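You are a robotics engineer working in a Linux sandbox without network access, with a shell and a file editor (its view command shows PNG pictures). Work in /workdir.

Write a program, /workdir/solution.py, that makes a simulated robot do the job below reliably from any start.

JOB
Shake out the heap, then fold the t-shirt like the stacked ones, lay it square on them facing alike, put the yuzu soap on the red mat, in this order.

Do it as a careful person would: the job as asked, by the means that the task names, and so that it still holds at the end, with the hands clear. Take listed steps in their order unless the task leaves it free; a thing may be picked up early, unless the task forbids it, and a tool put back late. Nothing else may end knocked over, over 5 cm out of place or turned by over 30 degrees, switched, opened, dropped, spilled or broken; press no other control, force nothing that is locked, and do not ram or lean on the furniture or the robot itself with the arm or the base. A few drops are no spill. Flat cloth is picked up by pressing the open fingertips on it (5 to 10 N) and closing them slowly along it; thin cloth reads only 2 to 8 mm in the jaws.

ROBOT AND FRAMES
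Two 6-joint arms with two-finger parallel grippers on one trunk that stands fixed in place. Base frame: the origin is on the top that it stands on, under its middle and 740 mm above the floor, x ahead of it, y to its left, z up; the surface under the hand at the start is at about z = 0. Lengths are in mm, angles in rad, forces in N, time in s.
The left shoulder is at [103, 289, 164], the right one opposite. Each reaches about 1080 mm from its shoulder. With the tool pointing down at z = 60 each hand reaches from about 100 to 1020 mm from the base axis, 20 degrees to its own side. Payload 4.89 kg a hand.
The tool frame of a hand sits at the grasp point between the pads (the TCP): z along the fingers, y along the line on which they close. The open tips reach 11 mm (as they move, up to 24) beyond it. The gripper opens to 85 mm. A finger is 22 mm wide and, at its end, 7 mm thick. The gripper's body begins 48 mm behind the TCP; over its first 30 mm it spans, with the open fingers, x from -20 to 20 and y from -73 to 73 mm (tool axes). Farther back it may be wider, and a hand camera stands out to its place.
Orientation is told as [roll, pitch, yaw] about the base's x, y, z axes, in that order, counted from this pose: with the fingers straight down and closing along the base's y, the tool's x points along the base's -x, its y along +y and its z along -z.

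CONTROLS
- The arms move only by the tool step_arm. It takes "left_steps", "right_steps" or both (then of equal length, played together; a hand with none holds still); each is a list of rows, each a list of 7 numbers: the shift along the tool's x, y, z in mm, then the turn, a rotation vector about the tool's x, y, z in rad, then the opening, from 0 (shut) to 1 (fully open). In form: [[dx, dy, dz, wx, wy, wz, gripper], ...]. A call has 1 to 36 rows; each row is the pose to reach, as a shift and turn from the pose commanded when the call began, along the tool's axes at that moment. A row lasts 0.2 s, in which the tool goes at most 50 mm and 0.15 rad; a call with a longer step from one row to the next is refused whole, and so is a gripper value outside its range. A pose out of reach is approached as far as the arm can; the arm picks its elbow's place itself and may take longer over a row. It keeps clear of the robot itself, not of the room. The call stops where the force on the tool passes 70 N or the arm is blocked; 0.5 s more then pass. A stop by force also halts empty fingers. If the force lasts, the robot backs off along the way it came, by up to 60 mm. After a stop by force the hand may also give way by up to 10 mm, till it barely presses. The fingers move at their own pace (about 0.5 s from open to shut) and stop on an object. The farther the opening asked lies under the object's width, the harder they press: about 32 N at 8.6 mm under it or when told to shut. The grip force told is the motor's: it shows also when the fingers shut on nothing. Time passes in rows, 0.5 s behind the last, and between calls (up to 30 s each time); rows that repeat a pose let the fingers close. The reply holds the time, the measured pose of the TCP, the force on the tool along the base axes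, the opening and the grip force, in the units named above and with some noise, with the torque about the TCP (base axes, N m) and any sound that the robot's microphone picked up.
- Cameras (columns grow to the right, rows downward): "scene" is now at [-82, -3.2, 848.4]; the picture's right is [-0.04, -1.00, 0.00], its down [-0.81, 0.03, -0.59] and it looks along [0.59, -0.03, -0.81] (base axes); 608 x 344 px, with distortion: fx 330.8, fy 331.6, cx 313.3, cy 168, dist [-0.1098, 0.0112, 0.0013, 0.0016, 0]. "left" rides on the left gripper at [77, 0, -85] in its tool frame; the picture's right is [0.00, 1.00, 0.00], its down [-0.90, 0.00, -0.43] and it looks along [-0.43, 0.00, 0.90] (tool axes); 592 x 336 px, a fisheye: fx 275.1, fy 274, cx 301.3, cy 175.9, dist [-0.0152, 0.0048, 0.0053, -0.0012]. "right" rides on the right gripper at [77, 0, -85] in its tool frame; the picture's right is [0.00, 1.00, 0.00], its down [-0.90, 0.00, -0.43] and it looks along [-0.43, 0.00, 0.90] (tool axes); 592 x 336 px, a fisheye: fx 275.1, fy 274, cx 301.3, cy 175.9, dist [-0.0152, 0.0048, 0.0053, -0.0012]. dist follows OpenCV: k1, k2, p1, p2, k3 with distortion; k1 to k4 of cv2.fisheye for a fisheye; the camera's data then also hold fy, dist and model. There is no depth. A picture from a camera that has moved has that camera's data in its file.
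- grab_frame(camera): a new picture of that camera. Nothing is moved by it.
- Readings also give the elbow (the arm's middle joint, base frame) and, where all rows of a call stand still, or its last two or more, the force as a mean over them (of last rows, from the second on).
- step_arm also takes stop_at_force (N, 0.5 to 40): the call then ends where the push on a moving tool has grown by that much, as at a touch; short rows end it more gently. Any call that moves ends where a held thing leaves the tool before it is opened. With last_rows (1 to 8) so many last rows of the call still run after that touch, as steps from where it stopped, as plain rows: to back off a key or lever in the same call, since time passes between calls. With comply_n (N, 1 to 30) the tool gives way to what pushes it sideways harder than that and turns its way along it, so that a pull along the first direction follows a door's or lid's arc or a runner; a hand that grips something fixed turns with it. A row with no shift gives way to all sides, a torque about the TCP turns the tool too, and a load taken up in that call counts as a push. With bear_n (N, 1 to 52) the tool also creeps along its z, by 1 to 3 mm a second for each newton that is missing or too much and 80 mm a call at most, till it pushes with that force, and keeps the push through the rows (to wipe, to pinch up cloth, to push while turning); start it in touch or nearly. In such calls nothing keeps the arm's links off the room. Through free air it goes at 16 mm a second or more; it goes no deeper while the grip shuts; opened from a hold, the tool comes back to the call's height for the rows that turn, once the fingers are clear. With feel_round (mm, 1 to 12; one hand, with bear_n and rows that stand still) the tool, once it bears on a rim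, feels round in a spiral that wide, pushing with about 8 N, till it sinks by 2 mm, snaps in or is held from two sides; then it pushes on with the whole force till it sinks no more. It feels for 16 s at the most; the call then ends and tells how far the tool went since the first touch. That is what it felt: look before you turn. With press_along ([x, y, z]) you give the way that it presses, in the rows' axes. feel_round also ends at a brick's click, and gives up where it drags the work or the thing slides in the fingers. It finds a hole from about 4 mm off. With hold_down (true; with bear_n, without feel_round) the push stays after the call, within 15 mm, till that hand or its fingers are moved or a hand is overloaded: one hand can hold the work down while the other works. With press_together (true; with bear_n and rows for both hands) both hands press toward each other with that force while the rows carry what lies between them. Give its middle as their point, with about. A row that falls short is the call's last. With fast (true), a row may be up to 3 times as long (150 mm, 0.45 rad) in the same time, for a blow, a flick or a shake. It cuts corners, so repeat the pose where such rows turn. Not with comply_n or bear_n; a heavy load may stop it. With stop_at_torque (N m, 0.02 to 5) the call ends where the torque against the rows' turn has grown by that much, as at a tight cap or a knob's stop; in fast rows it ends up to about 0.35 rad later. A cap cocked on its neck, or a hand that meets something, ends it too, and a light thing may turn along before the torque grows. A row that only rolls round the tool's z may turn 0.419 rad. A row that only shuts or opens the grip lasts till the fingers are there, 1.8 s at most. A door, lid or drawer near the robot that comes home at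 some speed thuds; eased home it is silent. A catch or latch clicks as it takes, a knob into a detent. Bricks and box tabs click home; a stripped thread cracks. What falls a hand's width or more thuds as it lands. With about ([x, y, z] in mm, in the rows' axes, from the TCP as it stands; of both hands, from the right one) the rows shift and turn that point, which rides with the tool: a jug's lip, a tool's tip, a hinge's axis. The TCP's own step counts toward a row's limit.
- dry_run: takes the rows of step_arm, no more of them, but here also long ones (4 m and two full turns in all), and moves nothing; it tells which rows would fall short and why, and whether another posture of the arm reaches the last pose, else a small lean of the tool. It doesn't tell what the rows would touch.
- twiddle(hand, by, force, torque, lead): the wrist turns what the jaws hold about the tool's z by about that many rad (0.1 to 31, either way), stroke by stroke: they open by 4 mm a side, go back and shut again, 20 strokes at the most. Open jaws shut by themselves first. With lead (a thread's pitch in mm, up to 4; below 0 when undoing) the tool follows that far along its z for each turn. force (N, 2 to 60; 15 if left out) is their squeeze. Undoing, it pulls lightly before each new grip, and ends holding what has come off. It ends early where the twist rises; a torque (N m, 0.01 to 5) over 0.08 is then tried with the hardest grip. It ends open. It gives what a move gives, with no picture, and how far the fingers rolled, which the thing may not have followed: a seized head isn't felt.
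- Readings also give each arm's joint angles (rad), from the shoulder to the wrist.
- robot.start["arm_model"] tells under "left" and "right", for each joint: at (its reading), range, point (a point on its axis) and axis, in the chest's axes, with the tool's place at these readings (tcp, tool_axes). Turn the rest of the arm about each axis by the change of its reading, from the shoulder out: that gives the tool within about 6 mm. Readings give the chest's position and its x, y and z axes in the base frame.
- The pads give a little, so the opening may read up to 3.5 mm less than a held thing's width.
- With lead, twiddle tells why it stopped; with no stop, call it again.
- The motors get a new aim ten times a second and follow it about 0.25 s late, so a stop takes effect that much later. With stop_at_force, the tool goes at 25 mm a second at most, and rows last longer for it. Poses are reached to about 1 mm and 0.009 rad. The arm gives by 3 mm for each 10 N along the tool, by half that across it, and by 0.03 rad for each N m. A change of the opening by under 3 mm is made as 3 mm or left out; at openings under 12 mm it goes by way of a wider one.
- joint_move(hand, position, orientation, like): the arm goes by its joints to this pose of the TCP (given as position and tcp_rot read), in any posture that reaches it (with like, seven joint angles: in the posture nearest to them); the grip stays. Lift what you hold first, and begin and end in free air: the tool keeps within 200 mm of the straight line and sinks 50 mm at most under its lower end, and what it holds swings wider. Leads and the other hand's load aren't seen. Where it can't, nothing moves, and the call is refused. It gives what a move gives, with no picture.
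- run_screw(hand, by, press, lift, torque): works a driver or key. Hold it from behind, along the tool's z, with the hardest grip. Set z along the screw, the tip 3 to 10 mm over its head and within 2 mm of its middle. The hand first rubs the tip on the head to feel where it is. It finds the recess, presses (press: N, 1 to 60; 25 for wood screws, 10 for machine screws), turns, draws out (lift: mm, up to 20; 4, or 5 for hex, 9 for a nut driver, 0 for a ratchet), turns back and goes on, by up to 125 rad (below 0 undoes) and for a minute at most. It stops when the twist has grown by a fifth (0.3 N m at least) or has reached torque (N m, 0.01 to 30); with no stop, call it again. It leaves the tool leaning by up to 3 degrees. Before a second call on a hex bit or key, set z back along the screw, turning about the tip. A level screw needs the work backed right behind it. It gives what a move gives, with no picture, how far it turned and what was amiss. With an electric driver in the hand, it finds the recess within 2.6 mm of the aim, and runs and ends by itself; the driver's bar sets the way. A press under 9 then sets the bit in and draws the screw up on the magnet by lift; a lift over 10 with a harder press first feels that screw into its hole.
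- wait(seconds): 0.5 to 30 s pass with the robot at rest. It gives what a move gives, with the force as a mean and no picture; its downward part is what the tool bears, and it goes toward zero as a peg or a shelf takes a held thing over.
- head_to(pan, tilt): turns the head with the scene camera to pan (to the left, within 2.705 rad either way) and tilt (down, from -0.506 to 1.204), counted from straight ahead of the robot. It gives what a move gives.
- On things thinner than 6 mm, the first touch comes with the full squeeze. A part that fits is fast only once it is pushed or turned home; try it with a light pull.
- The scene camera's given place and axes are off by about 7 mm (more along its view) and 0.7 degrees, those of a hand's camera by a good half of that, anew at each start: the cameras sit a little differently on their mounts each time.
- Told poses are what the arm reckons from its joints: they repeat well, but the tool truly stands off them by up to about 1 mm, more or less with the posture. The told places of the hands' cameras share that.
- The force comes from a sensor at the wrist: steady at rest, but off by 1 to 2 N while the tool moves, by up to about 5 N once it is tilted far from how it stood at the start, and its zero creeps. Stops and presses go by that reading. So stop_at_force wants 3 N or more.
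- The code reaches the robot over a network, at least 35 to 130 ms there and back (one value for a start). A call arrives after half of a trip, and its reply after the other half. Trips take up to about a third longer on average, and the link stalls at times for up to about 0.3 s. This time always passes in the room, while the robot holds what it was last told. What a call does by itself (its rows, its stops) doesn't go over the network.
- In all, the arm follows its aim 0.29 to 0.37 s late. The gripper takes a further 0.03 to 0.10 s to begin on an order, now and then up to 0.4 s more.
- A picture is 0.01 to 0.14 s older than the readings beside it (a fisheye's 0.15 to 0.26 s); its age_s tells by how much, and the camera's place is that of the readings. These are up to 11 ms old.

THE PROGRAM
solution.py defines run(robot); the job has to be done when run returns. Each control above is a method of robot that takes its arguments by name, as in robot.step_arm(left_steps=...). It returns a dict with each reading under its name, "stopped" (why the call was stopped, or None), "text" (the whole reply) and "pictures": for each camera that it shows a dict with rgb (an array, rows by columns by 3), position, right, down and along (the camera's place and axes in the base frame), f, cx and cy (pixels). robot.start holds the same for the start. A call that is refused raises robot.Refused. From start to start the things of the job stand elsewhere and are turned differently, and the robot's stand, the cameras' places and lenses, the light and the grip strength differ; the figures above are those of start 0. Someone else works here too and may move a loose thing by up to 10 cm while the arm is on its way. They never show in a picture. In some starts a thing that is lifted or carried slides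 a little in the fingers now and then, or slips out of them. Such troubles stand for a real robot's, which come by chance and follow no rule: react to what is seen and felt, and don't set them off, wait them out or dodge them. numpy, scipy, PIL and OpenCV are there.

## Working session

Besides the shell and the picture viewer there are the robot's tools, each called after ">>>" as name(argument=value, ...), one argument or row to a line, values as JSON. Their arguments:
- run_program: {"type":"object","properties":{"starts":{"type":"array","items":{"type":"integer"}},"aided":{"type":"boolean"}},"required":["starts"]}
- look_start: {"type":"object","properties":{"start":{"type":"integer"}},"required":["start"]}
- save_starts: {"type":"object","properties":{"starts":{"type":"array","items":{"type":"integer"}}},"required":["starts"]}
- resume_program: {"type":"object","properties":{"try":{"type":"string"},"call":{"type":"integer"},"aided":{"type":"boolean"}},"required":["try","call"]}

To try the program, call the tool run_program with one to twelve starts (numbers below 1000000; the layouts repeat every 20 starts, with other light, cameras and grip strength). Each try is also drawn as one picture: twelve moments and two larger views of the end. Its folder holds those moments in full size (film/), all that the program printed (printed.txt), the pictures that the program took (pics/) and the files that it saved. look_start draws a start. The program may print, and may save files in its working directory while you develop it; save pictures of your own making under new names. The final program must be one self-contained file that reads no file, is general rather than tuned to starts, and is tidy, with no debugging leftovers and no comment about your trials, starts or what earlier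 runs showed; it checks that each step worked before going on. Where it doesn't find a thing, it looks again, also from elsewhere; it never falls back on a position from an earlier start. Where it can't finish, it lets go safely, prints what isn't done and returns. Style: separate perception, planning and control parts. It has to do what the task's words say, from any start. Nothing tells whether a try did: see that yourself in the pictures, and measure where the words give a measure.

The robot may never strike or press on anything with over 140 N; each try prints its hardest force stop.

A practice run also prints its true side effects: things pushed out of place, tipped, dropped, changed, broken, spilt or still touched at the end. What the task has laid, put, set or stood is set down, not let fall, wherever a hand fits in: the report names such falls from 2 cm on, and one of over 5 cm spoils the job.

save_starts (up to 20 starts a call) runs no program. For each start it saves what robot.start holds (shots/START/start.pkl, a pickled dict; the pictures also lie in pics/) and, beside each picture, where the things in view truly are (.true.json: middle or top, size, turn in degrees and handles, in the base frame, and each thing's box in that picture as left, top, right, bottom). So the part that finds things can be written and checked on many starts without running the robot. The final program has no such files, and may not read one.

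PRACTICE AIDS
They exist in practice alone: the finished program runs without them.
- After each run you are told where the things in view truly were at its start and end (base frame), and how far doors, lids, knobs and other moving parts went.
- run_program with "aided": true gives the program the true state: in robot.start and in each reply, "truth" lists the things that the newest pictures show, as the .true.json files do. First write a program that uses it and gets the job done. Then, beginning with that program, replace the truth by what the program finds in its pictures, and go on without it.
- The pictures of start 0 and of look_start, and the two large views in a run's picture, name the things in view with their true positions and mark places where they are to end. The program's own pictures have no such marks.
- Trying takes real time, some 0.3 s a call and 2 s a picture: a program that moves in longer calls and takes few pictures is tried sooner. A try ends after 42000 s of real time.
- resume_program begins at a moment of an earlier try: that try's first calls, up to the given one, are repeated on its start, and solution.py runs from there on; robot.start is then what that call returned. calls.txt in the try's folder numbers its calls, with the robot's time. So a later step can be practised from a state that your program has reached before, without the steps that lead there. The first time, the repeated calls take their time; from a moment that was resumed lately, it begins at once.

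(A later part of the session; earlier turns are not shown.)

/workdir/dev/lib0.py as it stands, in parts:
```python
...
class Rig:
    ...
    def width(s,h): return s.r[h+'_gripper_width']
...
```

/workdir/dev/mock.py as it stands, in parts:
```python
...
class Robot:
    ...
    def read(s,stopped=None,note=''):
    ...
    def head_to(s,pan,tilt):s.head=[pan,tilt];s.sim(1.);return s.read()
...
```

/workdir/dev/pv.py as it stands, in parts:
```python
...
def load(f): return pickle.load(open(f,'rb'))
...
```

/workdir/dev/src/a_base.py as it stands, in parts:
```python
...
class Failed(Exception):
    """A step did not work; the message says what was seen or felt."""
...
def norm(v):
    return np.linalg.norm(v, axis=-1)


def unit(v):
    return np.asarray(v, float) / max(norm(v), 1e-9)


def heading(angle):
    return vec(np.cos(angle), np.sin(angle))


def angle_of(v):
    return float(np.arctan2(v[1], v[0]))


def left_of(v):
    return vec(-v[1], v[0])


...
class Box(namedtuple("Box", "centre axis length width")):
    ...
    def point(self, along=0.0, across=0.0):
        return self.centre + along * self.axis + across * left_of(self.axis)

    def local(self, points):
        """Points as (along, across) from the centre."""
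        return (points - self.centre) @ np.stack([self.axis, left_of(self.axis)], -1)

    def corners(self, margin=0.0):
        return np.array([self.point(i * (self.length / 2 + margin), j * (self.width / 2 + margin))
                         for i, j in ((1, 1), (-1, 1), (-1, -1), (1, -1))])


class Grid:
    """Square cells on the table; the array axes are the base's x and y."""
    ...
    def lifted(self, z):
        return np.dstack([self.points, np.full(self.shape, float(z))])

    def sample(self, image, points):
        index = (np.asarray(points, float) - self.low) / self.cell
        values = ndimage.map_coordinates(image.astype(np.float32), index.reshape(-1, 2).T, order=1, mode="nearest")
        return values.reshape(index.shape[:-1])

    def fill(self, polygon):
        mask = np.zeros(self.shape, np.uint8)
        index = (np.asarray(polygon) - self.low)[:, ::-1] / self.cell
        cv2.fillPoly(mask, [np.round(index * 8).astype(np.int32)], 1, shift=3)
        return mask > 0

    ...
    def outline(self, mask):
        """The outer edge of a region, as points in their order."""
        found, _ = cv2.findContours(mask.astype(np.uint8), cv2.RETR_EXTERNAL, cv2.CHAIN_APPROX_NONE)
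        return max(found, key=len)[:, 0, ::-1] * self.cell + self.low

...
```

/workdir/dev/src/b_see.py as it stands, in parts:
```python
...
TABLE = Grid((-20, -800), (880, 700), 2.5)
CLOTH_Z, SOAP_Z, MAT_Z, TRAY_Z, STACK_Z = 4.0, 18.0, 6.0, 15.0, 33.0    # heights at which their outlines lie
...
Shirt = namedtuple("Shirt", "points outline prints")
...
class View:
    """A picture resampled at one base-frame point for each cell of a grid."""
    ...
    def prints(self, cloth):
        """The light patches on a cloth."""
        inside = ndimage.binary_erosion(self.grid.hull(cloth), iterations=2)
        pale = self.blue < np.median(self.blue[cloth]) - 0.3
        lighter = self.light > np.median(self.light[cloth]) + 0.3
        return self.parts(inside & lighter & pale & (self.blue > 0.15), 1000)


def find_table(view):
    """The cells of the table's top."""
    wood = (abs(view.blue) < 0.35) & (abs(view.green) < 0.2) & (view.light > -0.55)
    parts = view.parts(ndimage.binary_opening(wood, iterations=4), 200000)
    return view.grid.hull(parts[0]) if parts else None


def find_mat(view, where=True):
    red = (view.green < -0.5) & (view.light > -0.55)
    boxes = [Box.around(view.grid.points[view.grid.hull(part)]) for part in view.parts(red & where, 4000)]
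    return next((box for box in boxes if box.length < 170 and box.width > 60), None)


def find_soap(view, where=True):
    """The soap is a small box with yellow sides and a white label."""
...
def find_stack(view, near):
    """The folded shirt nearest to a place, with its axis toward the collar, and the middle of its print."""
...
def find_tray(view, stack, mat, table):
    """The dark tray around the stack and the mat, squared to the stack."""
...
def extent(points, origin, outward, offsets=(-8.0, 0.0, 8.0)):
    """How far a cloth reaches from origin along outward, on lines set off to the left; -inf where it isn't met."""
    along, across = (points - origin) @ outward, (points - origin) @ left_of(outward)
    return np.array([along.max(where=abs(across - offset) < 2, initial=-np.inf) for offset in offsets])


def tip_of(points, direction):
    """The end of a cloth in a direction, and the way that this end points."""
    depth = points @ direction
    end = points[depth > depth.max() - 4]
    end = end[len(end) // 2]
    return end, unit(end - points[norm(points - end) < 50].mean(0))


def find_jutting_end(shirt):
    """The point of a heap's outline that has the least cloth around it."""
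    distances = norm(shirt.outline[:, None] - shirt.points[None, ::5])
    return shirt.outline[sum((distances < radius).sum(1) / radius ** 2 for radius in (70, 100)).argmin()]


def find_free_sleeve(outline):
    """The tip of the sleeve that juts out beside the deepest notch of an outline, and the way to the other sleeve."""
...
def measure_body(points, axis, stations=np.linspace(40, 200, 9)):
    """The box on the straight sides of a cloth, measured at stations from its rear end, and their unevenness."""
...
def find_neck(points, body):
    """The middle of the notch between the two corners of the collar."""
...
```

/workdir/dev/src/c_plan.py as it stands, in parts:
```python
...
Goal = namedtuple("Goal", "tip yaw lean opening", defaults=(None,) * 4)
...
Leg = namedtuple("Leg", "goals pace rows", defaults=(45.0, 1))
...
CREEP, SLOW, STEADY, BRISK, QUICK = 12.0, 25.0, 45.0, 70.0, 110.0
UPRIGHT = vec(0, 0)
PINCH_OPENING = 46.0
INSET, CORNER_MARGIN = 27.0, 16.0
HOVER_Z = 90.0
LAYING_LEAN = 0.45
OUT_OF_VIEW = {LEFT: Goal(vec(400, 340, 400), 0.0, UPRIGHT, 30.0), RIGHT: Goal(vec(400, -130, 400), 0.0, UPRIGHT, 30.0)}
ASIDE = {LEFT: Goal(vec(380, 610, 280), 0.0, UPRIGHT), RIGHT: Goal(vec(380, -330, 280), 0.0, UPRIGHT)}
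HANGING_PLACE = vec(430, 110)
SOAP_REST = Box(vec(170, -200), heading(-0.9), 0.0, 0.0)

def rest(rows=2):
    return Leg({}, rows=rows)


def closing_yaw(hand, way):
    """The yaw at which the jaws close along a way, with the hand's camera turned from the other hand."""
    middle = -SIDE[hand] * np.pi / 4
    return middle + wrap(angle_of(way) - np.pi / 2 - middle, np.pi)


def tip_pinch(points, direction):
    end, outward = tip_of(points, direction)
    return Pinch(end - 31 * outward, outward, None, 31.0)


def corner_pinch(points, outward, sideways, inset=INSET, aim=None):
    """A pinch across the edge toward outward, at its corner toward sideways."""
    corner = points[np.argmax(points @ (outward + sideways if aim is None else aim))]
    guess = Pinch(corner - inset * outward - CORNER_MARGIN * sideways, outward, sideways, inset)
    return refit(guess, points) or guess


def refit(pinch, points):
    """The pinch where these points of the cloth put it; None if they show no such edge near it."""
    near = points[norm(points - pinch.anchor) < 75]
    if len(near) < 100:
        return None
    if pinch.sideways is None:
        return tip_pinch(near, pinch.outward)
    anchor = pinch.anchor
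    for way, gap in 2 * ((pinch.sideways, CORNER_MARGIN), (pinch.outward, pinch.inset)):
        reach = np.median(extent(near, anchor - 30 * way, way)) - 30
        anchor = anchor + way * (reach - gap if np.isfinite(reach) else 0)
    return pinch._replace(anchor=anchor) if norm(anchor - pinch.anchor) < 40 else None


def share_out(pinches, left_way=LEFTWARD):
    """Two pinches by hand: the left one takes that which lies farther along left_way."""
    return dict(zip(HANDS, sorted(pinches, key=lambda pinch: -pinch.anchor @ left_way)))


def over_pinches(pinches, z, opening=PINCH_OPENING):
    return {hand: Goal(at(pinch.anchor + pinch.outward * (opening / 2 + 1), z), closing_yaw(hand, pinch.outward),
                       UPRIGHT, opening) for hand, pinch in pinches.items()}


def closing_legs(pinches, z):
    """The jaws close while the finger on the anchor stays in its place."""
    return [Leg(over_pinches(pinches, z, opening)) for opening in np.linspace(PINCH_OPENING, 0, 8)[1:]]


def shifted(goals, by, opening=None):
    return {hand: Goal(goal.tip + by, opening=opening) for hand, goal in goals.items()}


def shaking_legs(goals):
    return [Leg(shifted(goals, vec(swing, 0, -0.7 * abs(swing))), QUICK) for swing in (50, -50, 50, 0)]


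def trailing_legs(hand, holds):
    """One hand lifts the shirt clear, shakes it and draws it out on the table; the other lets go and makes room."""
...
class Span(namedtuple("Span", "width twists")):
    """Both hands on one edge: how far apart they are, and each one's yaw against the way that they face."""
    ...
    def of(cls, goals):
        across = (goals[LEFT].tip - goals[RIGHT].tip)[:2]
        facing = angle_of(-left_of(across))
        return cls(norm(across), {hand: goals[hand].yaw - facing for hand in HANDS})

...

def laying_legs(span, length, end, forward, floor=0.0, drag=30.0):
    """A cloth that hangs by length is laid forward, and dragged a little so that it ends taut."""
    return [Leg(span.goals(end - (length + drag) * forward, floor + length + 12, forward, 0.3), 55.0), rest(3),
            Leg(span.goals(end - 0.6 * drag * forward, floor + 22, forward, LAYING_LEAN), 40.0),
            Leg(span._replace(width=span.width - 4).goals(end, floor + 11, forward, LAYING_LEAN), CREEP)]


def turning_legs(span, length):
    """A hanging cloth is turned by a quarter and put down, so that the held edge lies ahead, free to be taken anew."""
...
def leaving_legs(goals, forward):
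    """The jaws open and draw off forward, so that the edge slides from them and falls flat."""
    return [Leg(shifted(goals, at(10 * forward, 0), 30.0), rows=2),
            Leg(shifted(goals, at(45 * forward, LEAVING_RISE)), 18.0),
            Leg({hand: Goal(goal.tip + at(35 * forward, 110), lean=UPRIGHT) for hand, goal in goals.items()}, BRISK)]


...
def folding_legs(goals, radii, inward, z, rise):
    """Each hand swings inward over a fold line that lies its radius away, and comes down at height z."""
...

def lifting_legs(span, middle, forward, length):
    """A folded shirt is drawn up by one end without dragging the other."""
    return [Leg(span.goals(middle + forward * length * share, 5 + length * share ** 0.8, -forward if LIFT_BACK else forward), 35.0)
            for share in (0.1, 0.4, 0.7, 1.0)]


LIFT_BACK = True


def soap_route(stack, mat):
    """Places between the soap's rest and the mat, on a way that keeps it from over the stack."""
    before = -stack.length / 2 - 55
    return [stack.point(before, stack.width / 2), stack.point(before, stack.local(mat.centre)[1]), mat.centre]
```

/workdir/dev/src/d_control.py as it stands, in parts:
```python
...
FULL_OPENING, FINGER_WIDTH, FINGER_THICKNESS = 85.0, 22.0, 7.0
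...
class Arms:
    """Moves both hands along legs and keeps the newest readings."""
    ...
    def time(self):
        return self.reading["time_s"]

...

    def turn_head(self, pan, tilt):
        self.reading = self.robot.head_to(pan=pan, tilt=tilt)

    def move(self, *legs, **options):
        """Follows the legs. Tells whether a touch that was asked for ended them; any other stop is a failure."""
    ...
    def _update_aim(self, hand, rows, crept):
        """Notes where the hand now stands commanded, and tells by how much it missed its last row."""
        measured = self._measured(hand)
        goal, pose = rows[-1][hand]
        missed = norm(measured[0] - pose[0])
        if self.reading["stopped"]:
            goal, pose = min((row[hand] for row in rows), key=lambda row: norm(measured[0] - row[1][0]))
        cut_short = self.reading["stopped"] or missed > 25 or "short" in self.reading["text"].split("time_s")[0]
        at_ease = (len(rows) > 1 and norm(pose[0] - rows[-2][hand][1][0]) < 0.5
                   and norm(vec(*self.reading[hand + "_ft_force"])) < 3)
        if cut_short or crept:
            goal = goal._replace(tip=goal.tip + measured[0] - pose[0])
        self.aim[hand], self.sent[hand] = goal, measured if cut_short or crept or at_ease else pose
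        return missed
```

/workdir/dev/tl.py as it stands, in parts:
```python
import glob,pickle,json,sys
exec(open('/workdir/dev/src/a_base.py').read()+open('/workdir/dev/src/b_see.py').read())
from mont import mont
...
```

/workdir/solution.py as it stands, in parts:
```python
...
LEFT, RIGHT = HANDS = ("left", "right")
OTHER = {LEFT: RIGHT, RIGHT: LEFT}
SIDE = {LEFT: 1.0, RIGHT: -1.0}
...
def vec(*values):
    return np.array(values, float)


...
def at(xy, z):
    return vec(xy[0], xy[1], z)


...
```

View /workdir/dev/a.png

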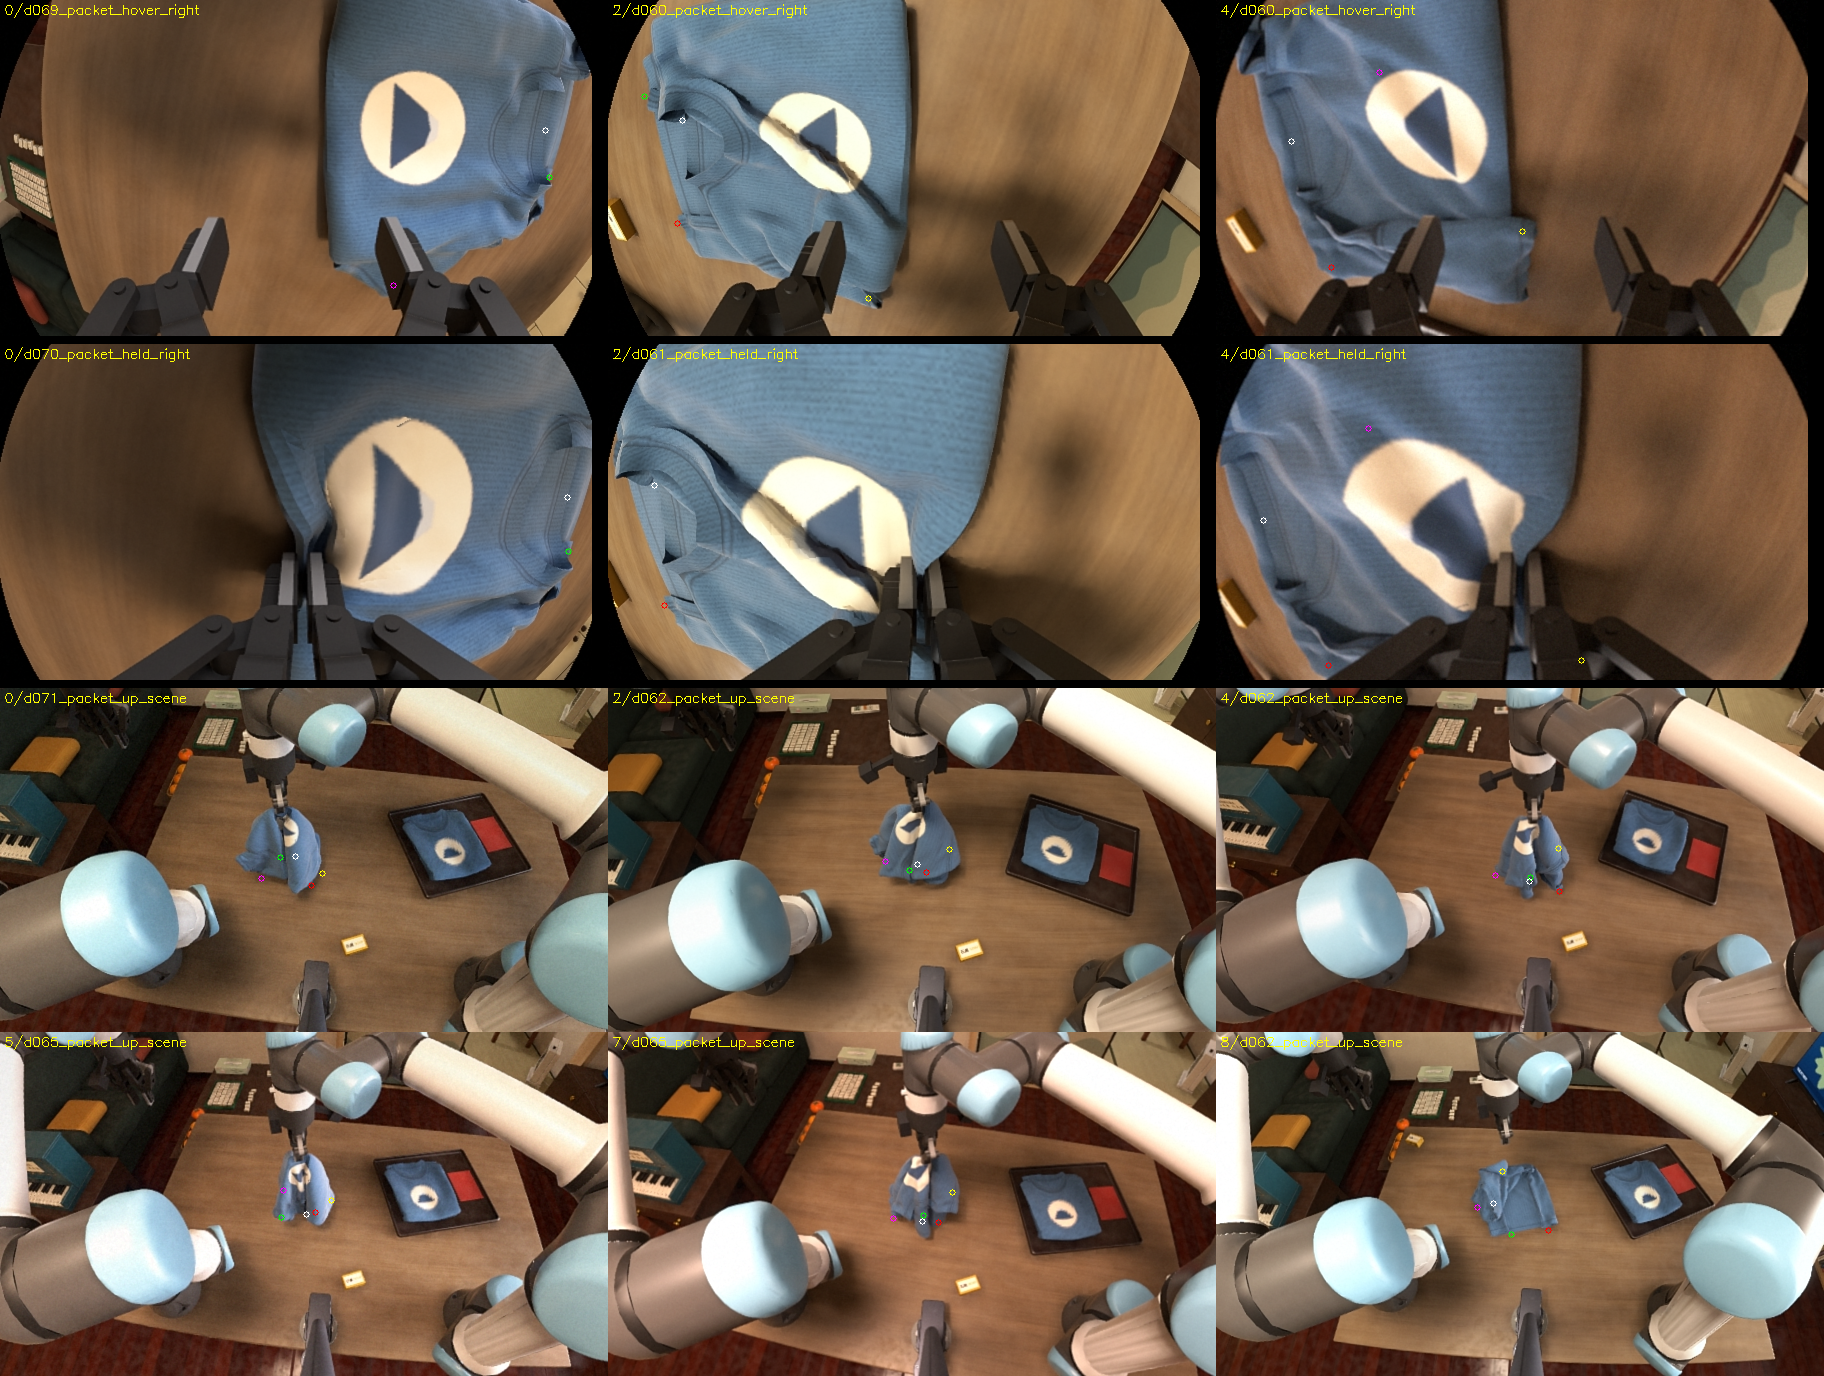

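```bash
cd /workdir/dev; python3 - <<'E'
p='src/b_see.py';s=open(p).read()
s=s.replace('''    """The point of a heap's outline that has the least cloth around it."""
    distances = norm(shirt.outline[:, None] - shirt.points[None, ::5])
    return shirt.outline[sum((distances < radius).sum(1) / radius ** 2 for radius in (70, 100)).argmin()]
''','''    """The point of a heap's outline that has the least cloth around it."""
    return shirt.outline[(norm(shirt.outline[:, None] - shirt.points[None, ::5]) < 95).sum(1).argmin()]
''')
open(p,'w').write(s)

p='src/c_plan.py';s=open(p).read()
s=s.replace("PINCH_OPENING = 46.0\nINSET, CORNER_MARGIN = 27.0, 16.0","INSET, CORNER_MARGIN, SWEEP = 27.0, 16.0, 18.0    # the outer finger starts SWEEP outside the edge")
s=s.replace("SOAP_REST = Box(vec(170, -200), heading(-0.9), 0.0, 0.0)","SOAP_REST = Box(vec(160, -170), heading(1.1), 100.0, 100.0)")
s=s.replace('''def corner_pinch(points''','''def pinch_at(points, tip):
    near = points[norm(points - tip) < 55]
    return tip_pinch(near, unit(tip - near.mean(0)))


def corner_pinch(points''')
s=s.replace('''def refit(pinch, points):''','''def end_pinches(points, outward, inset=INSET, left_way=LEFTWARD):
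    """A pinch for each hand at the corners of the cloth's end toward outward."""
    return share_out([corner_pinch(points, outward, way * left_of(outward), inset) for way in (1, -1)], left_way)


def side_pinches(points, axis, outward):
    """A pinch for each hand on one side of a flat shirt: at the corner of the hem and at the sleeve."""
    pinches = corner_pinch(points, outward, -axis), corner_pinch(points, outward, axis, aim=outward + 0.55 * axis)
    return share_out(pinches, -np.sign(outward[1]) * AHEAD)


def refit(pinch, points):''')
s=s.replace('''def over_pinches(pinches, z, opening=PINCH_OPENING):
    return {hand: Goal(at(pinch.anchor + pinch.outward * (opening / 2 + 1), z), closing_yaw(hand, pinch.outward),
                       UPRIGHT, opening) for hand, pinch in pinches.items()}
''','''def over_pinches(pinches, z, open_by=1.0):
    openings = {hand: open_by * (pinch.inset + SWEEP) for hand, pinch in pinches.items()}
    return {hand: Goal(at(pinch.anchor + pinch.outward * (openings[hand] / 2 + 1), z), closing_yaw(hand, pinch.outward),
                       UPRIGHT, openings[hand]) for hand, pinch in pinches.items()}
''')
s=s.replace('''[Leg(over_pinches(pinches, z, opening)) for opening in np.linspace(PINCH_OPENING, 0, 8)[1:]]''','''[Leg(over_pinches(pinches, z, open_by)) for open_by in np.linspace(1, 0, 8)[1:]]''')
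s=s.replace('''def laying_legs(''','''def roomy_place(room, wish, forward, needs):
    """The place near a wish from which each point (along, across, margin) has its margin of free table around it."""
    along, across, margins = np.transpose(needs)
    places = Grid(wish - 100, wish + 101, 5.0).points.reshape(-1, 2)
    points = places[:, None] + along[:, None] * forward + across[:, None] * left_of(forward)
    lack = np.maximum(margins - TABLE.sample(room, points), 0).sum(1)
    return places[np.argmin(norm(places - wish) + 5 * lack)]


def laying_legs(''')
s=s.replace('''def lifting_legs(span, middle, forward, length):
    """A folded shirt is drawn up by one end without dragging the other."""
    return [Leg(span.goals(middle + forward * length * share, 5 + length * share ** 0.8, -forward if LIFT_BACK else forward), 35.0)
            for share in (0.1, 0.4, 0.7, 1.0)]


LIFT_BACK = True


def soap_route(stack, mat):
    """Places between the soap's rest and the mat, on a way that keeps it from over the stack."""
    before = -stack.length / 2 - 55
    return [stack.point(before, stack.width / 2), stack.point(before, stack.local(mat.centre)[1]), mat.centre]
''','''def lifting_legs(goals, inward, length):
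    """A folded shirt is drawn up by one end without dragging the other."""
    return [Leg(shifted(goals, at(inward * length * share, length * share ** 0.8)), 35.0) for share in (0.1, 0.4, 0.7, 1.0)]


def way_round_heap(points):
    """Places on the near side of the heap."""
    near, left = max(points[:, 0].min() - 50, 190), max(points[:, 1].max() + 50, 300)
    return [vec(420, left), vec(near + 60, left - 40), vec(near, left - 140), vec(near, 0)]


def way_round_stack(stack, mat):
    """Places on the near side of the stack."""
    before = -stack.length / 2 - 45
    return [stack.point(before, stack.width / 2), stack.point(before, stack.local(mat.centre)[1] + 30)]


def carrying_legs(hand, foot, start, way, target, z):
    """A low carry along that part of a way which still lies ahead; it ends squared to the target."""
    ahead = [place for place in way if norm(place - target.centre) < norm(start - target.centre)]
    return [Leg({hand: Goal(at(start, z))}), *(Leg({hand: Goal(at(place, z), angle_of(place - foot[:2]))}) for place in ahead),
            Leg({hand: Goal(at(target.centre, z), closing_yaw(hand, left_of(target.axis)))})]
''')
open(p,'w').write(s)

p='src/d_control.py';s=open(p).read()
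s=s.replace('''"short" in self.reading["text"].split("time_s")[0]''','''"short by" in self.reading["text"]''')
open(p,'w').write(s)
E
cat > src/e_job.py <<'E'
class Eyes:
    """Takes pictures and hands them to the perception."""

    def __init__(self, arms):
        self.arms = arms
        self.free = np.ones(TABLE.shape, bool)    # the table's top less the tray

    def scene(self, *heights):
        picture, links = self.arms.picture("scene"), [self.arms.links(hand) for hand in HANDS]
        return [View(picture, TABLE, TABLE.lifted(z), links) for z in heights]

    def close_up(self, hand, centre, reach, *heights):
        picture, grid = self.arms.picture(hand), Grid(centre - reach, centre + reach, 1.5)
        return [View(picture, grid, grid.lifted(z)) for z in heights]

    def shirt(self):
        view, = self.scene(CLOTH_Z)
        cloths = view.cloths(self.free)
        return Shirt(TABLE.points[cloths[0]], TABLE.outline(cloths[0]), view.prints(cloths[0])) if cloths else None

    def cloth_near(self, hand, place):
        view, = self.close_up(hand, place, 110, CLOTH_Z)
        cloths = view.cloths(TABLE.sample(self.free, view.grid.points) > 0.5)
        return view.grid.points[cloths[0]] if cloths else np.empty((0, 2))

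    def hanging_print(self):
        """Whether the shirt that hangs between the hands shows its print to the robot."""
        grid = Grid((0, HANGING_PLACE[1] - 200), (500, HANGING_PLACE[1] + 200), 2.5)
        points = grid.lifted(HANGING_PLACE[0])[..., ::-1]
        view = View(self.arms.picture("scene"), grid, points, [self.arms.links(hand) for hand in HANDS])
        return any(view.prints(cloth) for cloth in view.cloths()[:1])


# --------------------------------------------------------------------- job

HEAD_POSES = ((0.08, 1.03), (-0.2, 0.95), (0.35, 0.95))
TIME_LIMIT = 900.0
TWO_LAYERS, ALL_LAYERS = 1.8, 5.0    # least readings of the jaws on the shirt, and on the folded shirt
SHIRT_LENGTH, SHIRT_WIDTH, SLEEVE_SPAN = 475.0, 345.0, 520.0
UNTWISTED = {LEFT: 0.0, RIGHT: 0.0}


class Job:
    """The steps of the job. Each stage of the shirt's way checks how it lies, acts, and returns the next stage."""

    def __init__(self, robot):
        self.arms = Arms(robot)
        self.eyes = Eyes(self.arms)
        self.table = self.room = self.stack = self.mat = None
        self.lays = 0

    # Looking.

    def survey(self):
        """Finds the table, the mat, the stack and the tray."""
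        self.arms.move(Leg(OUT_OF_VIEW, QUICK))
        for pose in HEAD_POSES:
            self.arms.turn_head(*pose)
            ground, mat_level, tray_level, stack_level = self.eyes.scene(0.0, MAT_Z, TRAY_Z, STACK_Z)
            self.table = find_table(ground)
            self.mat = self.table is not None and find_mat(mat_level, self.table)
            self.stack, _ = self.mat and find_stack(stack_level, self.mat.centre) or (None, None)
            if self.stack:
                tray = find_tray(tray_level, self.stack, self.mat, self.table)
                self.eyes.free = self.table & ~TABLE.fill(tray.corners(5)) & (TABLE.points[..., 0] > 110)
                self.room = ndimage.distance_transform_edt(self.eyes.free) * TABLE.cell
                return
        raise Failed("the stack and the mat were not found")

    def look_at_shirt(self):
        for goals, pose in zip((OUT_OF_VIEW, ASIDE, ASIDE), HEAD_POSES):
            self.arms.move(Leg(goals, QUICK), rest(1))
            self.arms.turn_head(*pose)
            shirt = self.eyes.shirt()
            if shirt:
                return shirt
        raise Failed("the shirt was not found")

    def look_at_stack(self):
        """Measures the stack and the mat from above; tells where the top shirt's print lies."""
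        for back, z in ((0, 390), (60, 430), (-40, 350)):
            above = Goal(at(self.stack.point(-back), z), angle_of(self.stack.axis), UPRIGHT, FULL_OPENING)
            self.arms.move(Leg({RIGHT: above}, BRISK), rest(2))
            stack_level, mat_level = self.eyes.close_up(RIGHT, self.stack.centre, 330, STACK_Z, MAT_Z)
            self.mat = find_mat(mat_level) or self.mat
            found = find_stack(stack_level, self.stack.centre)
            if found:
                return found
        raise Failed("no squarely folded shirt shows on top of the stack")

    # Handling the soap.

    def search_soap(self, hand, places):
        for place in places:
            self.arms.move(Leg({hand: Goal(at(place, 260), 0.0, UPRIGHT, 75.0)}, BRISK), rest(2))
            soap = find_soap(*self.eyes.close_up(hand, place, 240, SOAP_Z))
            if soap:
                return soap
        raise Failed("the soap was not found")

    def take_soap(self, hand, soap):
        """Comes down in steps, follows the soap where it is seen anew, and grips it across its width."""
        for z in (110, 55, 55, 55):
            above = Goal(at(soap.centre, z), closing_yaw(hand, left_of(soap.axis)), UPRIGHT, 75.0)
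            self.arms.move(Leg({hand: above}, BRISK), rest(2))
            before, soap = soap, find_soap(*self.eyes.close_up(hand, soap.centre, 170, SOAP_Z))
            if not soap:
                raise Failed("the soap is not under the hand")
            if z < 100 and norm(soap.centre - before.centre) < 10:
                break
        self.arms.move(Leg({hand: Goal(at(soap.centre, 42), closing_yaw(hand, left_of(soap.axis)))}))
        if self.arms.move(Leg({hand: Goal(at(soap.centre, 5))}), stop_at_force=5):
            if self.arms.aim[hand].tip[2] > 14:
                raise Failed("a finger came down on the soap")
            self.arms.move(Leg(shifted({hand: self.arms.aim[hand]}, vec(0, 0, 4))))
        for opening in (33.0, 19.0):
            self.arms.move(Leg({hand: Goal(opening=opening)}), rest(1))
            if opening + 2 < self.arms.opening(hand) < 45:
                return
        raise Failed("the jaws did not close on the soap")

    def move_soap(self, hand, place, way, target, z):
        """Carries the soap at height z and sets it down; takes it up again till it is seen within the target."""
        for _ in range(6):
            soap = self.search_soap(hand, [place, place + 110 * AHEAD, place + 120 * LEFTWARD, place - 120 * LEFTWARD])
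            goal = target()
            if (abs(goal.local(soap.centre)) < vec(goal.length, goal.width) / 2 - 30).all():
                return
            try:
                self.take_soap(hand, soap)
                self.arms.move(*carrying_legs(hand, self.arms.feet[hand], self.arms.aim[hand].tip[:2], way, goal, z))
                self.arms.move(Leg({hand: Goal(at(goal.centre, -2))}), stop_at_force=4)
            except Failed:
                pass
            place = self.arms.aim[hand].tip[:2]
            self.arms.move(Leg({hand: Goal(opening=65.0)}), rest(1), Leg({hand: Goal(at(place, 100))}))
        raise Failed("the soap could not be put in its place")

    def park_soap(self):
        """The soap lies where the shirt has to be spread, so it waits at a place that both hands reach."""
        heap = self.look_at_shirt()
        soap = find_soap(*self.eyes.scene(SOAP_Z), self.table)
        soap = soap or self.search_soap(LEFT, [vec(x, y) for y in (400, 150) for x in (600, 400)])
        self.move_soap(LEFT, soap.centre, way_round_heap(heap.points), lambda: SOAP_REST, 22)

    def put_soap_on_mat(self):
        def mat():
            self.mat = find_mat(*self.eyes.close_up(RIGHT, self.mat.centre, 200, MAT_Z)) or self.mat
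            return self.mat

        self.move_soap(RIGHT, SOAP_REST.centre, way_round_stack(self.stack, self.mat), mat, 42)

    # Handling the shirt.

    def pinch(self, pinches, least=TWO_LAYERS):
        """Pinches up the cloth at each place, as the hand's own camera sees it; an empty hand tries again."""
        self.arms.move(Leg(over_pinches(pinches, 170), QUICK))
        for _ in range(3):
            self.arms.move(Leg(over_pinches(pinches, HOVER_Z), BRISK), rest(2))
            pinches = {hand: refit(pinch, self.eyes.cloth_near(hand, pinch.anchor)) or pinch for hand, pinch in pinches.items()}
            self.arms.move(Leg(over_pinches(pinches, 24)), Leg(over_pinches(pinches, 4), SLOW))
            self.arms.move(rest(2), *closing_legs(pinches, 4), bear_n=7)
            pinches = {hand: pinch for hand, pinch in pinches.items() if self.arms.opening(hand) < least}
            if not pinches:
                return
            self.arms.move(Leg(over_pinches(pinches, 10), rows=2))
        raise Failed("the jaws did not get hold of the cloth")

    def hang(self, length, twists=None):
        """Lifts the shirt by both hands, draws it taut between them and shakes it."""
        span, z = Span.of(self.arms.aim), length + 26
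        span = Span(max(span.width - 12, 200), twists or span.twists)
        self.arms.move(Leg(shifted(self.arms.aim, vec(0, 0, 70)), BRISK), Leg(span.goals(HANGING_PLACE, z), BRISK), rest(1))
        if not self.arms.move(Leg(span._replace(width=640).goals(HANGING_PLACE, z)), stop_at_force=3):
            raise Failed("the shirt did not come taut between the hands")
        span = span._replace(width=Span.of(self.arms.aim).width - 9)
        goals = span.goals(HANGING_PLACE, z)
        self.arms.move(Leg(goals), *shaking_legs(goals), rest(1))
        return span

    def lay(self, span, length, wish, forward, needs=()):
        """Lays the hanging shirt out on the free part of the table, with the held edge near a wished place."""
        end = roomy_place(self.room, wish, forward, [(0, span.width / 2, 55), (0, -span.width / 2, 55), *needs])
        self.arms.move(*laying_legs(span, length, end, forward))
        self.arms.move(*leaving_legs(self.arms.aim, forward))

    def fold(self, pinches, line, inward, z, rise):
        """Folds the cloth at the pinches over the line through a point."""
        radii = {hand: (line - pinch.anchor) @ inward for hand, pinch in pinches.items()}
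        self.pinch(pinches)
        self.arms.move(*folding_legs(self.arms.aim, radii, inward, z, rise), rest(1))
        self.arms.move(*leaving_legs(self.arms.aim, inward))

    def put_down(self):
        """Whatever the hands still hold is set down in the middle of the table."""
        self.arms.move(Leg({hand: Goal(at(goal.tip, max(goal.tip[2], 120))) for hand, goal in self.arms.aim.items()}))
        holding = [hand for hand in HANDS if self.arms.aim[hand].opening == 0 and self.arms.opening(hand) > 0.6]
        span = Span(200.0 if len(holding) == 2 else 0.0, UNTWISTED)
        self.arms.move(Leg({hand: ASIDE[hand]._replace(opening=40.0) for hand in HANDS if hand not in holding}, BRISK))
        for z, opening in ((560, None), (40, None), (45, 40.0), (200, None)) if holding else ():
            goals = span.goals(vec(470, 150), z)
            self.arms.move(Leg({hand: goals[hand]._replace(opening=opening) for hand in holding}, BRISK, 2))

    # The stages of the shirt's way.

    def shake_out(self):
        shirt = self.look_at_shirt()
        return self.spread_across(shirt, find_jutting_end(shirt), 2)

    def spread_across(self, shirt, tip, regrasps):
        """The hands take turns at the shirt's lowest end, which brings them to two far corners, and lay it out."""
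        hand = RIGHT if tip[1] < 300 else LEFT
        self.pinch({hand: pinch_at(shirt.points, tip)})
        for _ in range(regrasps):
            self.arms.move(*trailing_legs(hand, self.arms.aim[hand].tip[:2]))
            shirt = self.eyes.shirt()
            pinch = shirt and tip_pinch(shirt.points, -SIDE[hand] * LEFTWARD)
            if not pinch or norm(pinch.anchor - self.arms.aim[hand].tip[:2]) < 190:
                raise Failed("the shirt does not hang out")
            hand = OTHER[hand]
            self.pinch({hand: pinch})
        self.lay(self.hang(340, UNTWISTED), 340, vec(655, 140), AHEAD)
        return self.spread_by_sleeves

    def spread_by_sleeves(self):
        """Laid out by its sleeves, the shirt shows both corners of its hem."""
        shirt = self.look_at_shirt()
        sleeve = find_free_sleeve(shirt.outline)
        if not sleeve:
            return self.shake_out
        tip, way = sleeve
        other, _ = tip_of(shirt.points[shirt.points[:, 0] > shirt.points[:, 0].max() - 70], way)
        if norm(other - tip) < 0.85 * SLEEVE_SPAN:
            return self.spread_across(shirt, tip, 1)
        self.pinch(share_out([pinch_at(shirt.points, end) for end in (tip, other)]))
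        span, forward = self.hang(370, UNTWISTED), heading(0.2)
        if span.width < 0.8 * SLEEVE_SPAN:
            raise Failed("the hands do not hold the sleeves")
        self.lay(span, 370, vec(660, 140), forward, [(-370, -SHIRT_WIDTH / 2, 40)])
        self.lays = 0
        return lambda: self.spread_by_hem(self.look_at_shirt(), forward)

    def spread_by_hem(self, shirt, axis, left_way=LEFTWARD):
        """Lays the shirt flat on its front with the collar toward the robot, after a half turn if it needs one."""
        self.lays += 1
        self.pinch(end_pinches(shirt.points, -axis, left_way=left_way))
        length = SHIRT_LENGTH - 12
        span = self.hang(length)
        if self.lays > 4 or not 0.7 < span.width / SHIRT_WIDTH < 1.1:
            raise Failed("the shirt does not come flat by its hem")
        if self.eyes.hanging_print():
            self.arms.move(*turning_legs(span, length))
            self.arms.move(*leaving_legs(self.arms.aim, -LEFTWARD))
            return lambda: self.spread_by_hem(self.look_at_shirt(), LEFTWARD, -AHEAD)
        self.lay(span, length, vec(680, 110), AHEAD, [(-380, -240, 15)])
        return self.fold_sides

    def fold_sides(self):
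        """Folds both sides in, sleeves and all, to the width of the stacked shirts."""
        shirt = self.look_at_shirt()
        body, unevenness = measure_body(shirt.points, -AHEAD) or (None, None)
        if not body or shirt.prints or body.length < SHIRT_LENGTH - 17 or body.width < SHIRT_WIDTH - 17 or unevenness > 18:
            return self.spread_by_hem(shirt, -AHEAD)
        left = -left_of(body.axis)
        middle = (body.centre + find_neck(shirt.points, body)) / 2
        self.fold(side_pinches(shirt.points, body.axis, left), middle + left * self.stack.width / 2, -left, 12, 0.78)
        shirt = self.look_at_shirt()
        edge = np.median(extent(shirt.points, middle, left, np.linspace(-80, 280, 10)))
        if not abs(edge - self.stack.width / 2) < 25:
            raise Failed("the first side did not fold over")
        line = middle + left * (edge - self.stack.width)
        self.fold(side_pinches(shirt.points, body.axis, -left), line, left, 15, 0.78)
        return lambda: self.fold_in_half(body.axis)

    def fold_in_half(self, axis):
        shirt = self.look_at_shirt()
        strip, _ = measure_body(shirt.points, axis, np.linspace(40, 400, 13)) or (None, None)
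        if not strip or abs(strip.width - self.stack.width) > 30:
            raise Failed("the second side did not fold over")
        outward = strip.axis if VARIANT != 1 else -strip.axis
        self.fold(end_pinches(shirt.points, outward, 30.0), strip.point(-5), -outward, 20, 0.6)
        return lambda: self.put_on_stack(-strip.axis)

    def put_on_stack(self, axis):
        """Carries the folded shirt by two corners and lays it on the stack, collar on collar."""
        shirt = self.look_at_shirt()
        packet, _ = measure_body(shirt.points, axis) or (None, None)
        if not packet or abs(packet.length - self.stack.length) > 45:
            raise Failed("the shirt did not fold in half")
        self.stack, emblem = self.look_at_stack()
        outward, inset = packet.axis if VARIANT == 0 else -packet.axis, 38.0 if VARIANT != 2 else 28.0
        pinches = end_pinches(shirt.points, outward, inset)
        along, across = packet.local(np.mean([pinch.anchor for pinch in pinches.values()], 0))
        self.pinch(pinches, TWO_LAYERS)
        span, length = Span.of(self.arms.aim), packet.length / 2 + abs(along)
        forward = self.stack.axis if VARIANT != 2 else -self.stack.axis
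        end = self.stack.point(0, across) + abs(along) * forward
        self.arms.move(*lifting_legs(self.arms.aim, -outward, length))
        if VARIANT == 2:
            span = Span(span.width, span.twists)
            self.arms.move(Leg(shifted(self.arms.aim, vec(0, 0, 75))), Leg(span.goals(end - length * forward, length + 80, -forward)))
            self.arms.picture("scene")
            self.arms.move(*back_laying_legs(span, length, end, forward, 46.0, 15.0))
        else:
            self.arms.move(Leg(shifted(self.arms.aim, vec(0, 0, 75))), Leg(span.goals(end - length * forward, length + 80, forward)))
            self.arms.picture("scene")
            self.arms.move(*laying_legs(span, length, end, forward, 46.0, 15.0))
        self.arms.picture("scene")
        self.arms.move(*leaving_legs(self.arms.aim, forward))
        self.arms.move(Leg({hand: Goal(at(goal.tip, 260)) for hand, goal in self.arms.aim.items()}, BRISK), Leg(OUT_OF_VIEW, QUICK))
        return None

    def fold_and_stack(self):
        stage = self.shake_out
        while stage:
            if self.arms.time() > TIME_LIMIT:
                raise Failed("the shirt did not come right in time")
            try:
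                stage = stage()
            except Failed:
                self.put_down()
                stage = self.shake_out

    def check_stack(self):
        pile, emblem = self.look_at_stack()

    def withdraw(self):
        self.arms.move(Leg({hand: Goal(at(goal.tip, max(goal.tip[2], 260)), opening=60.0) for hand, goal in self.arms.aim.items()}, BRISK))


def back_laying_legs(span, length, end, forward, floor=0.0, drag=30.0):
    return [Leg(span.goals(end - (length + drag) * forward, floor + length + 12, -forward, -0.3), 55.0), rest(3),
            Leg(span.goals(end - 0.6 * drag * forward, floor + 22, -forward, -LAYING_LEAN), 40.0),
            Leg(span._replace(width=span.width - 4).goals(end, floor + 11, -forward, -LAYING_LEAN), CREEP)]


def run(robot):
    job = Job(robot)
    steps = [("find the stack and the mat", job.survey), ("clear the soap out of the way", job.park_soap),
             ("shake out, fold and stack the t-shirt", job.fold_and_stack), ("check", job.check_stack),
             ("put the soap on the mat", job.put_soap_on_mat)]
    while steps:
        try:
            steps[0][1]()
        except (Failed, robot.Refused) as reason:
            print(f"Not done: {'; '.join(name for name, _ in steps)}. Reason: {reason}.")
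            break
        steps.pop(0)
    job.withdraw()
E
python3 - <<'E'
p='/workdir/dev/src/d_control.py';s=open(p).read()
s=s.replace('''    def turn_head(self, pan, tilt):
        self.reading = self.robot.head_to(pan=pan, tilt=tilt)
''','''    def turn_head(self, pan, tilt):
        if norm(vec(pan, tilt) - self.reading["head pan, tilt"]) > 0.03:
            self.reading = self.robot.head_to(pan=pan, tilt=tilt)
''')
open(p,'w').write(s)
import pickle,glob
d=pickle.load(open(glob.glob('/workdir/runs/005_start0/d007*')[0],'rb'));print(d['reading'].keys())
E
grep -h -i "short" /workdir/runs/005_start*/log.txt | grep -v dry | cut -c1-420 | head -8
```

```text
dict_keys(['stopped', 'time_s', 'left_position', 'left_tcp_rot', 'left_ft_force', 'left_wrist_torque', 'left_gripper_width', 'left_grip_force', 'left_joint angles', 'left_elbow', 'right_position', 'right_tcp_rot', 'right_ft_force', 'right_wrist_torque', 'right_gripper_width', 'right_grip_force', 'right_joint angles', 'right_elbow', "left joints allow a turn about the tool's z of", "right joints allow a turn about the tool's z of", 'chest position', 'chest axes', 'head pan, tilt', 'truth'])
  t=90.3 real=1661 l:[252. 203.  49.] F[ 1. -0. -1.] w4.0 r:[ 317. -101.   44.] F[0. 2. 0.] w3.2   ["left hand out of reach, approached as far as the arm can: row 24 (row 24: the arm would meet the robot's body; short by 16.0 mm and 0.0 rad)"]
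  t=138.7 real=2374 l:[255. 205.  52.] F[ 1. -1. -1.] w3.6 r:[ 332. -103.   48.] F[0. 2. 0.] w3.2   ["left hand out of reach, approached as far as the arm can: row 23 (row 23: the arm would meet the robot's body; short by 6.0 mm and 0.0 rad)"]
  t=207.3 real=4136 l:[400. 450. 420.] F[1. 0. 0.] w28.4 r:[ 409. -376.   93.] F[0. 1. 0.] w3.2   ["right hand out of reach, approached as far as the arm can: row 14 (row 14: the arm would meet the robot's body; short by 12.0 mm and 0.0 rad)"]
  t=208.3 real=4188 l:[400. 450. 420.] F[1. 0. 0.] w28.4 r:[ 409. -376.   93.] F[0. 1. 0.] w22.4   ["right hand out of reach, approached as far as the arm can: row 1 (row 1: the arm would meet the robot's body; short by 5.0 mm and 0.0 rad)"]
SHORT HANG 1.3
  t=167.0 real=3082 l:[262. 210.  60.] F[-1. -1. -1.] w3.1 r:[ 331. -103.   48.] F[ 1.  1. -0.] w2.3   ["left hand out of reach, approached as far as the arm can: row 23 (row 23: the arm would meet the robot's body; short by 16.0 mm and 0.017 rad)"]
  t=232.5 real=4660 l:[400. 450. 420.] F[-1.  0.  0.] w30.7 r:[ 397. -343.  106.] F[ 0. -2.  0.] w3.9   ["right hand out of reach, approached as far as the arm can: row 11 (row 11: the arm would meet the robot's body; short by 9.0 mm and 0.017 rad)"]
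  t=234.0 real=4713 l:[400. 451. 420.] F[-1.  0.  0.] w30.7 r:[ 396. -343.  106.] F[-0. -1.  0.] w23.1   ["right hand out of reach, approached as far as the arm can: row 1 (row 1: the arm would meet the robot's body; short by 16.0 mm and 0.0 rad)"]
```

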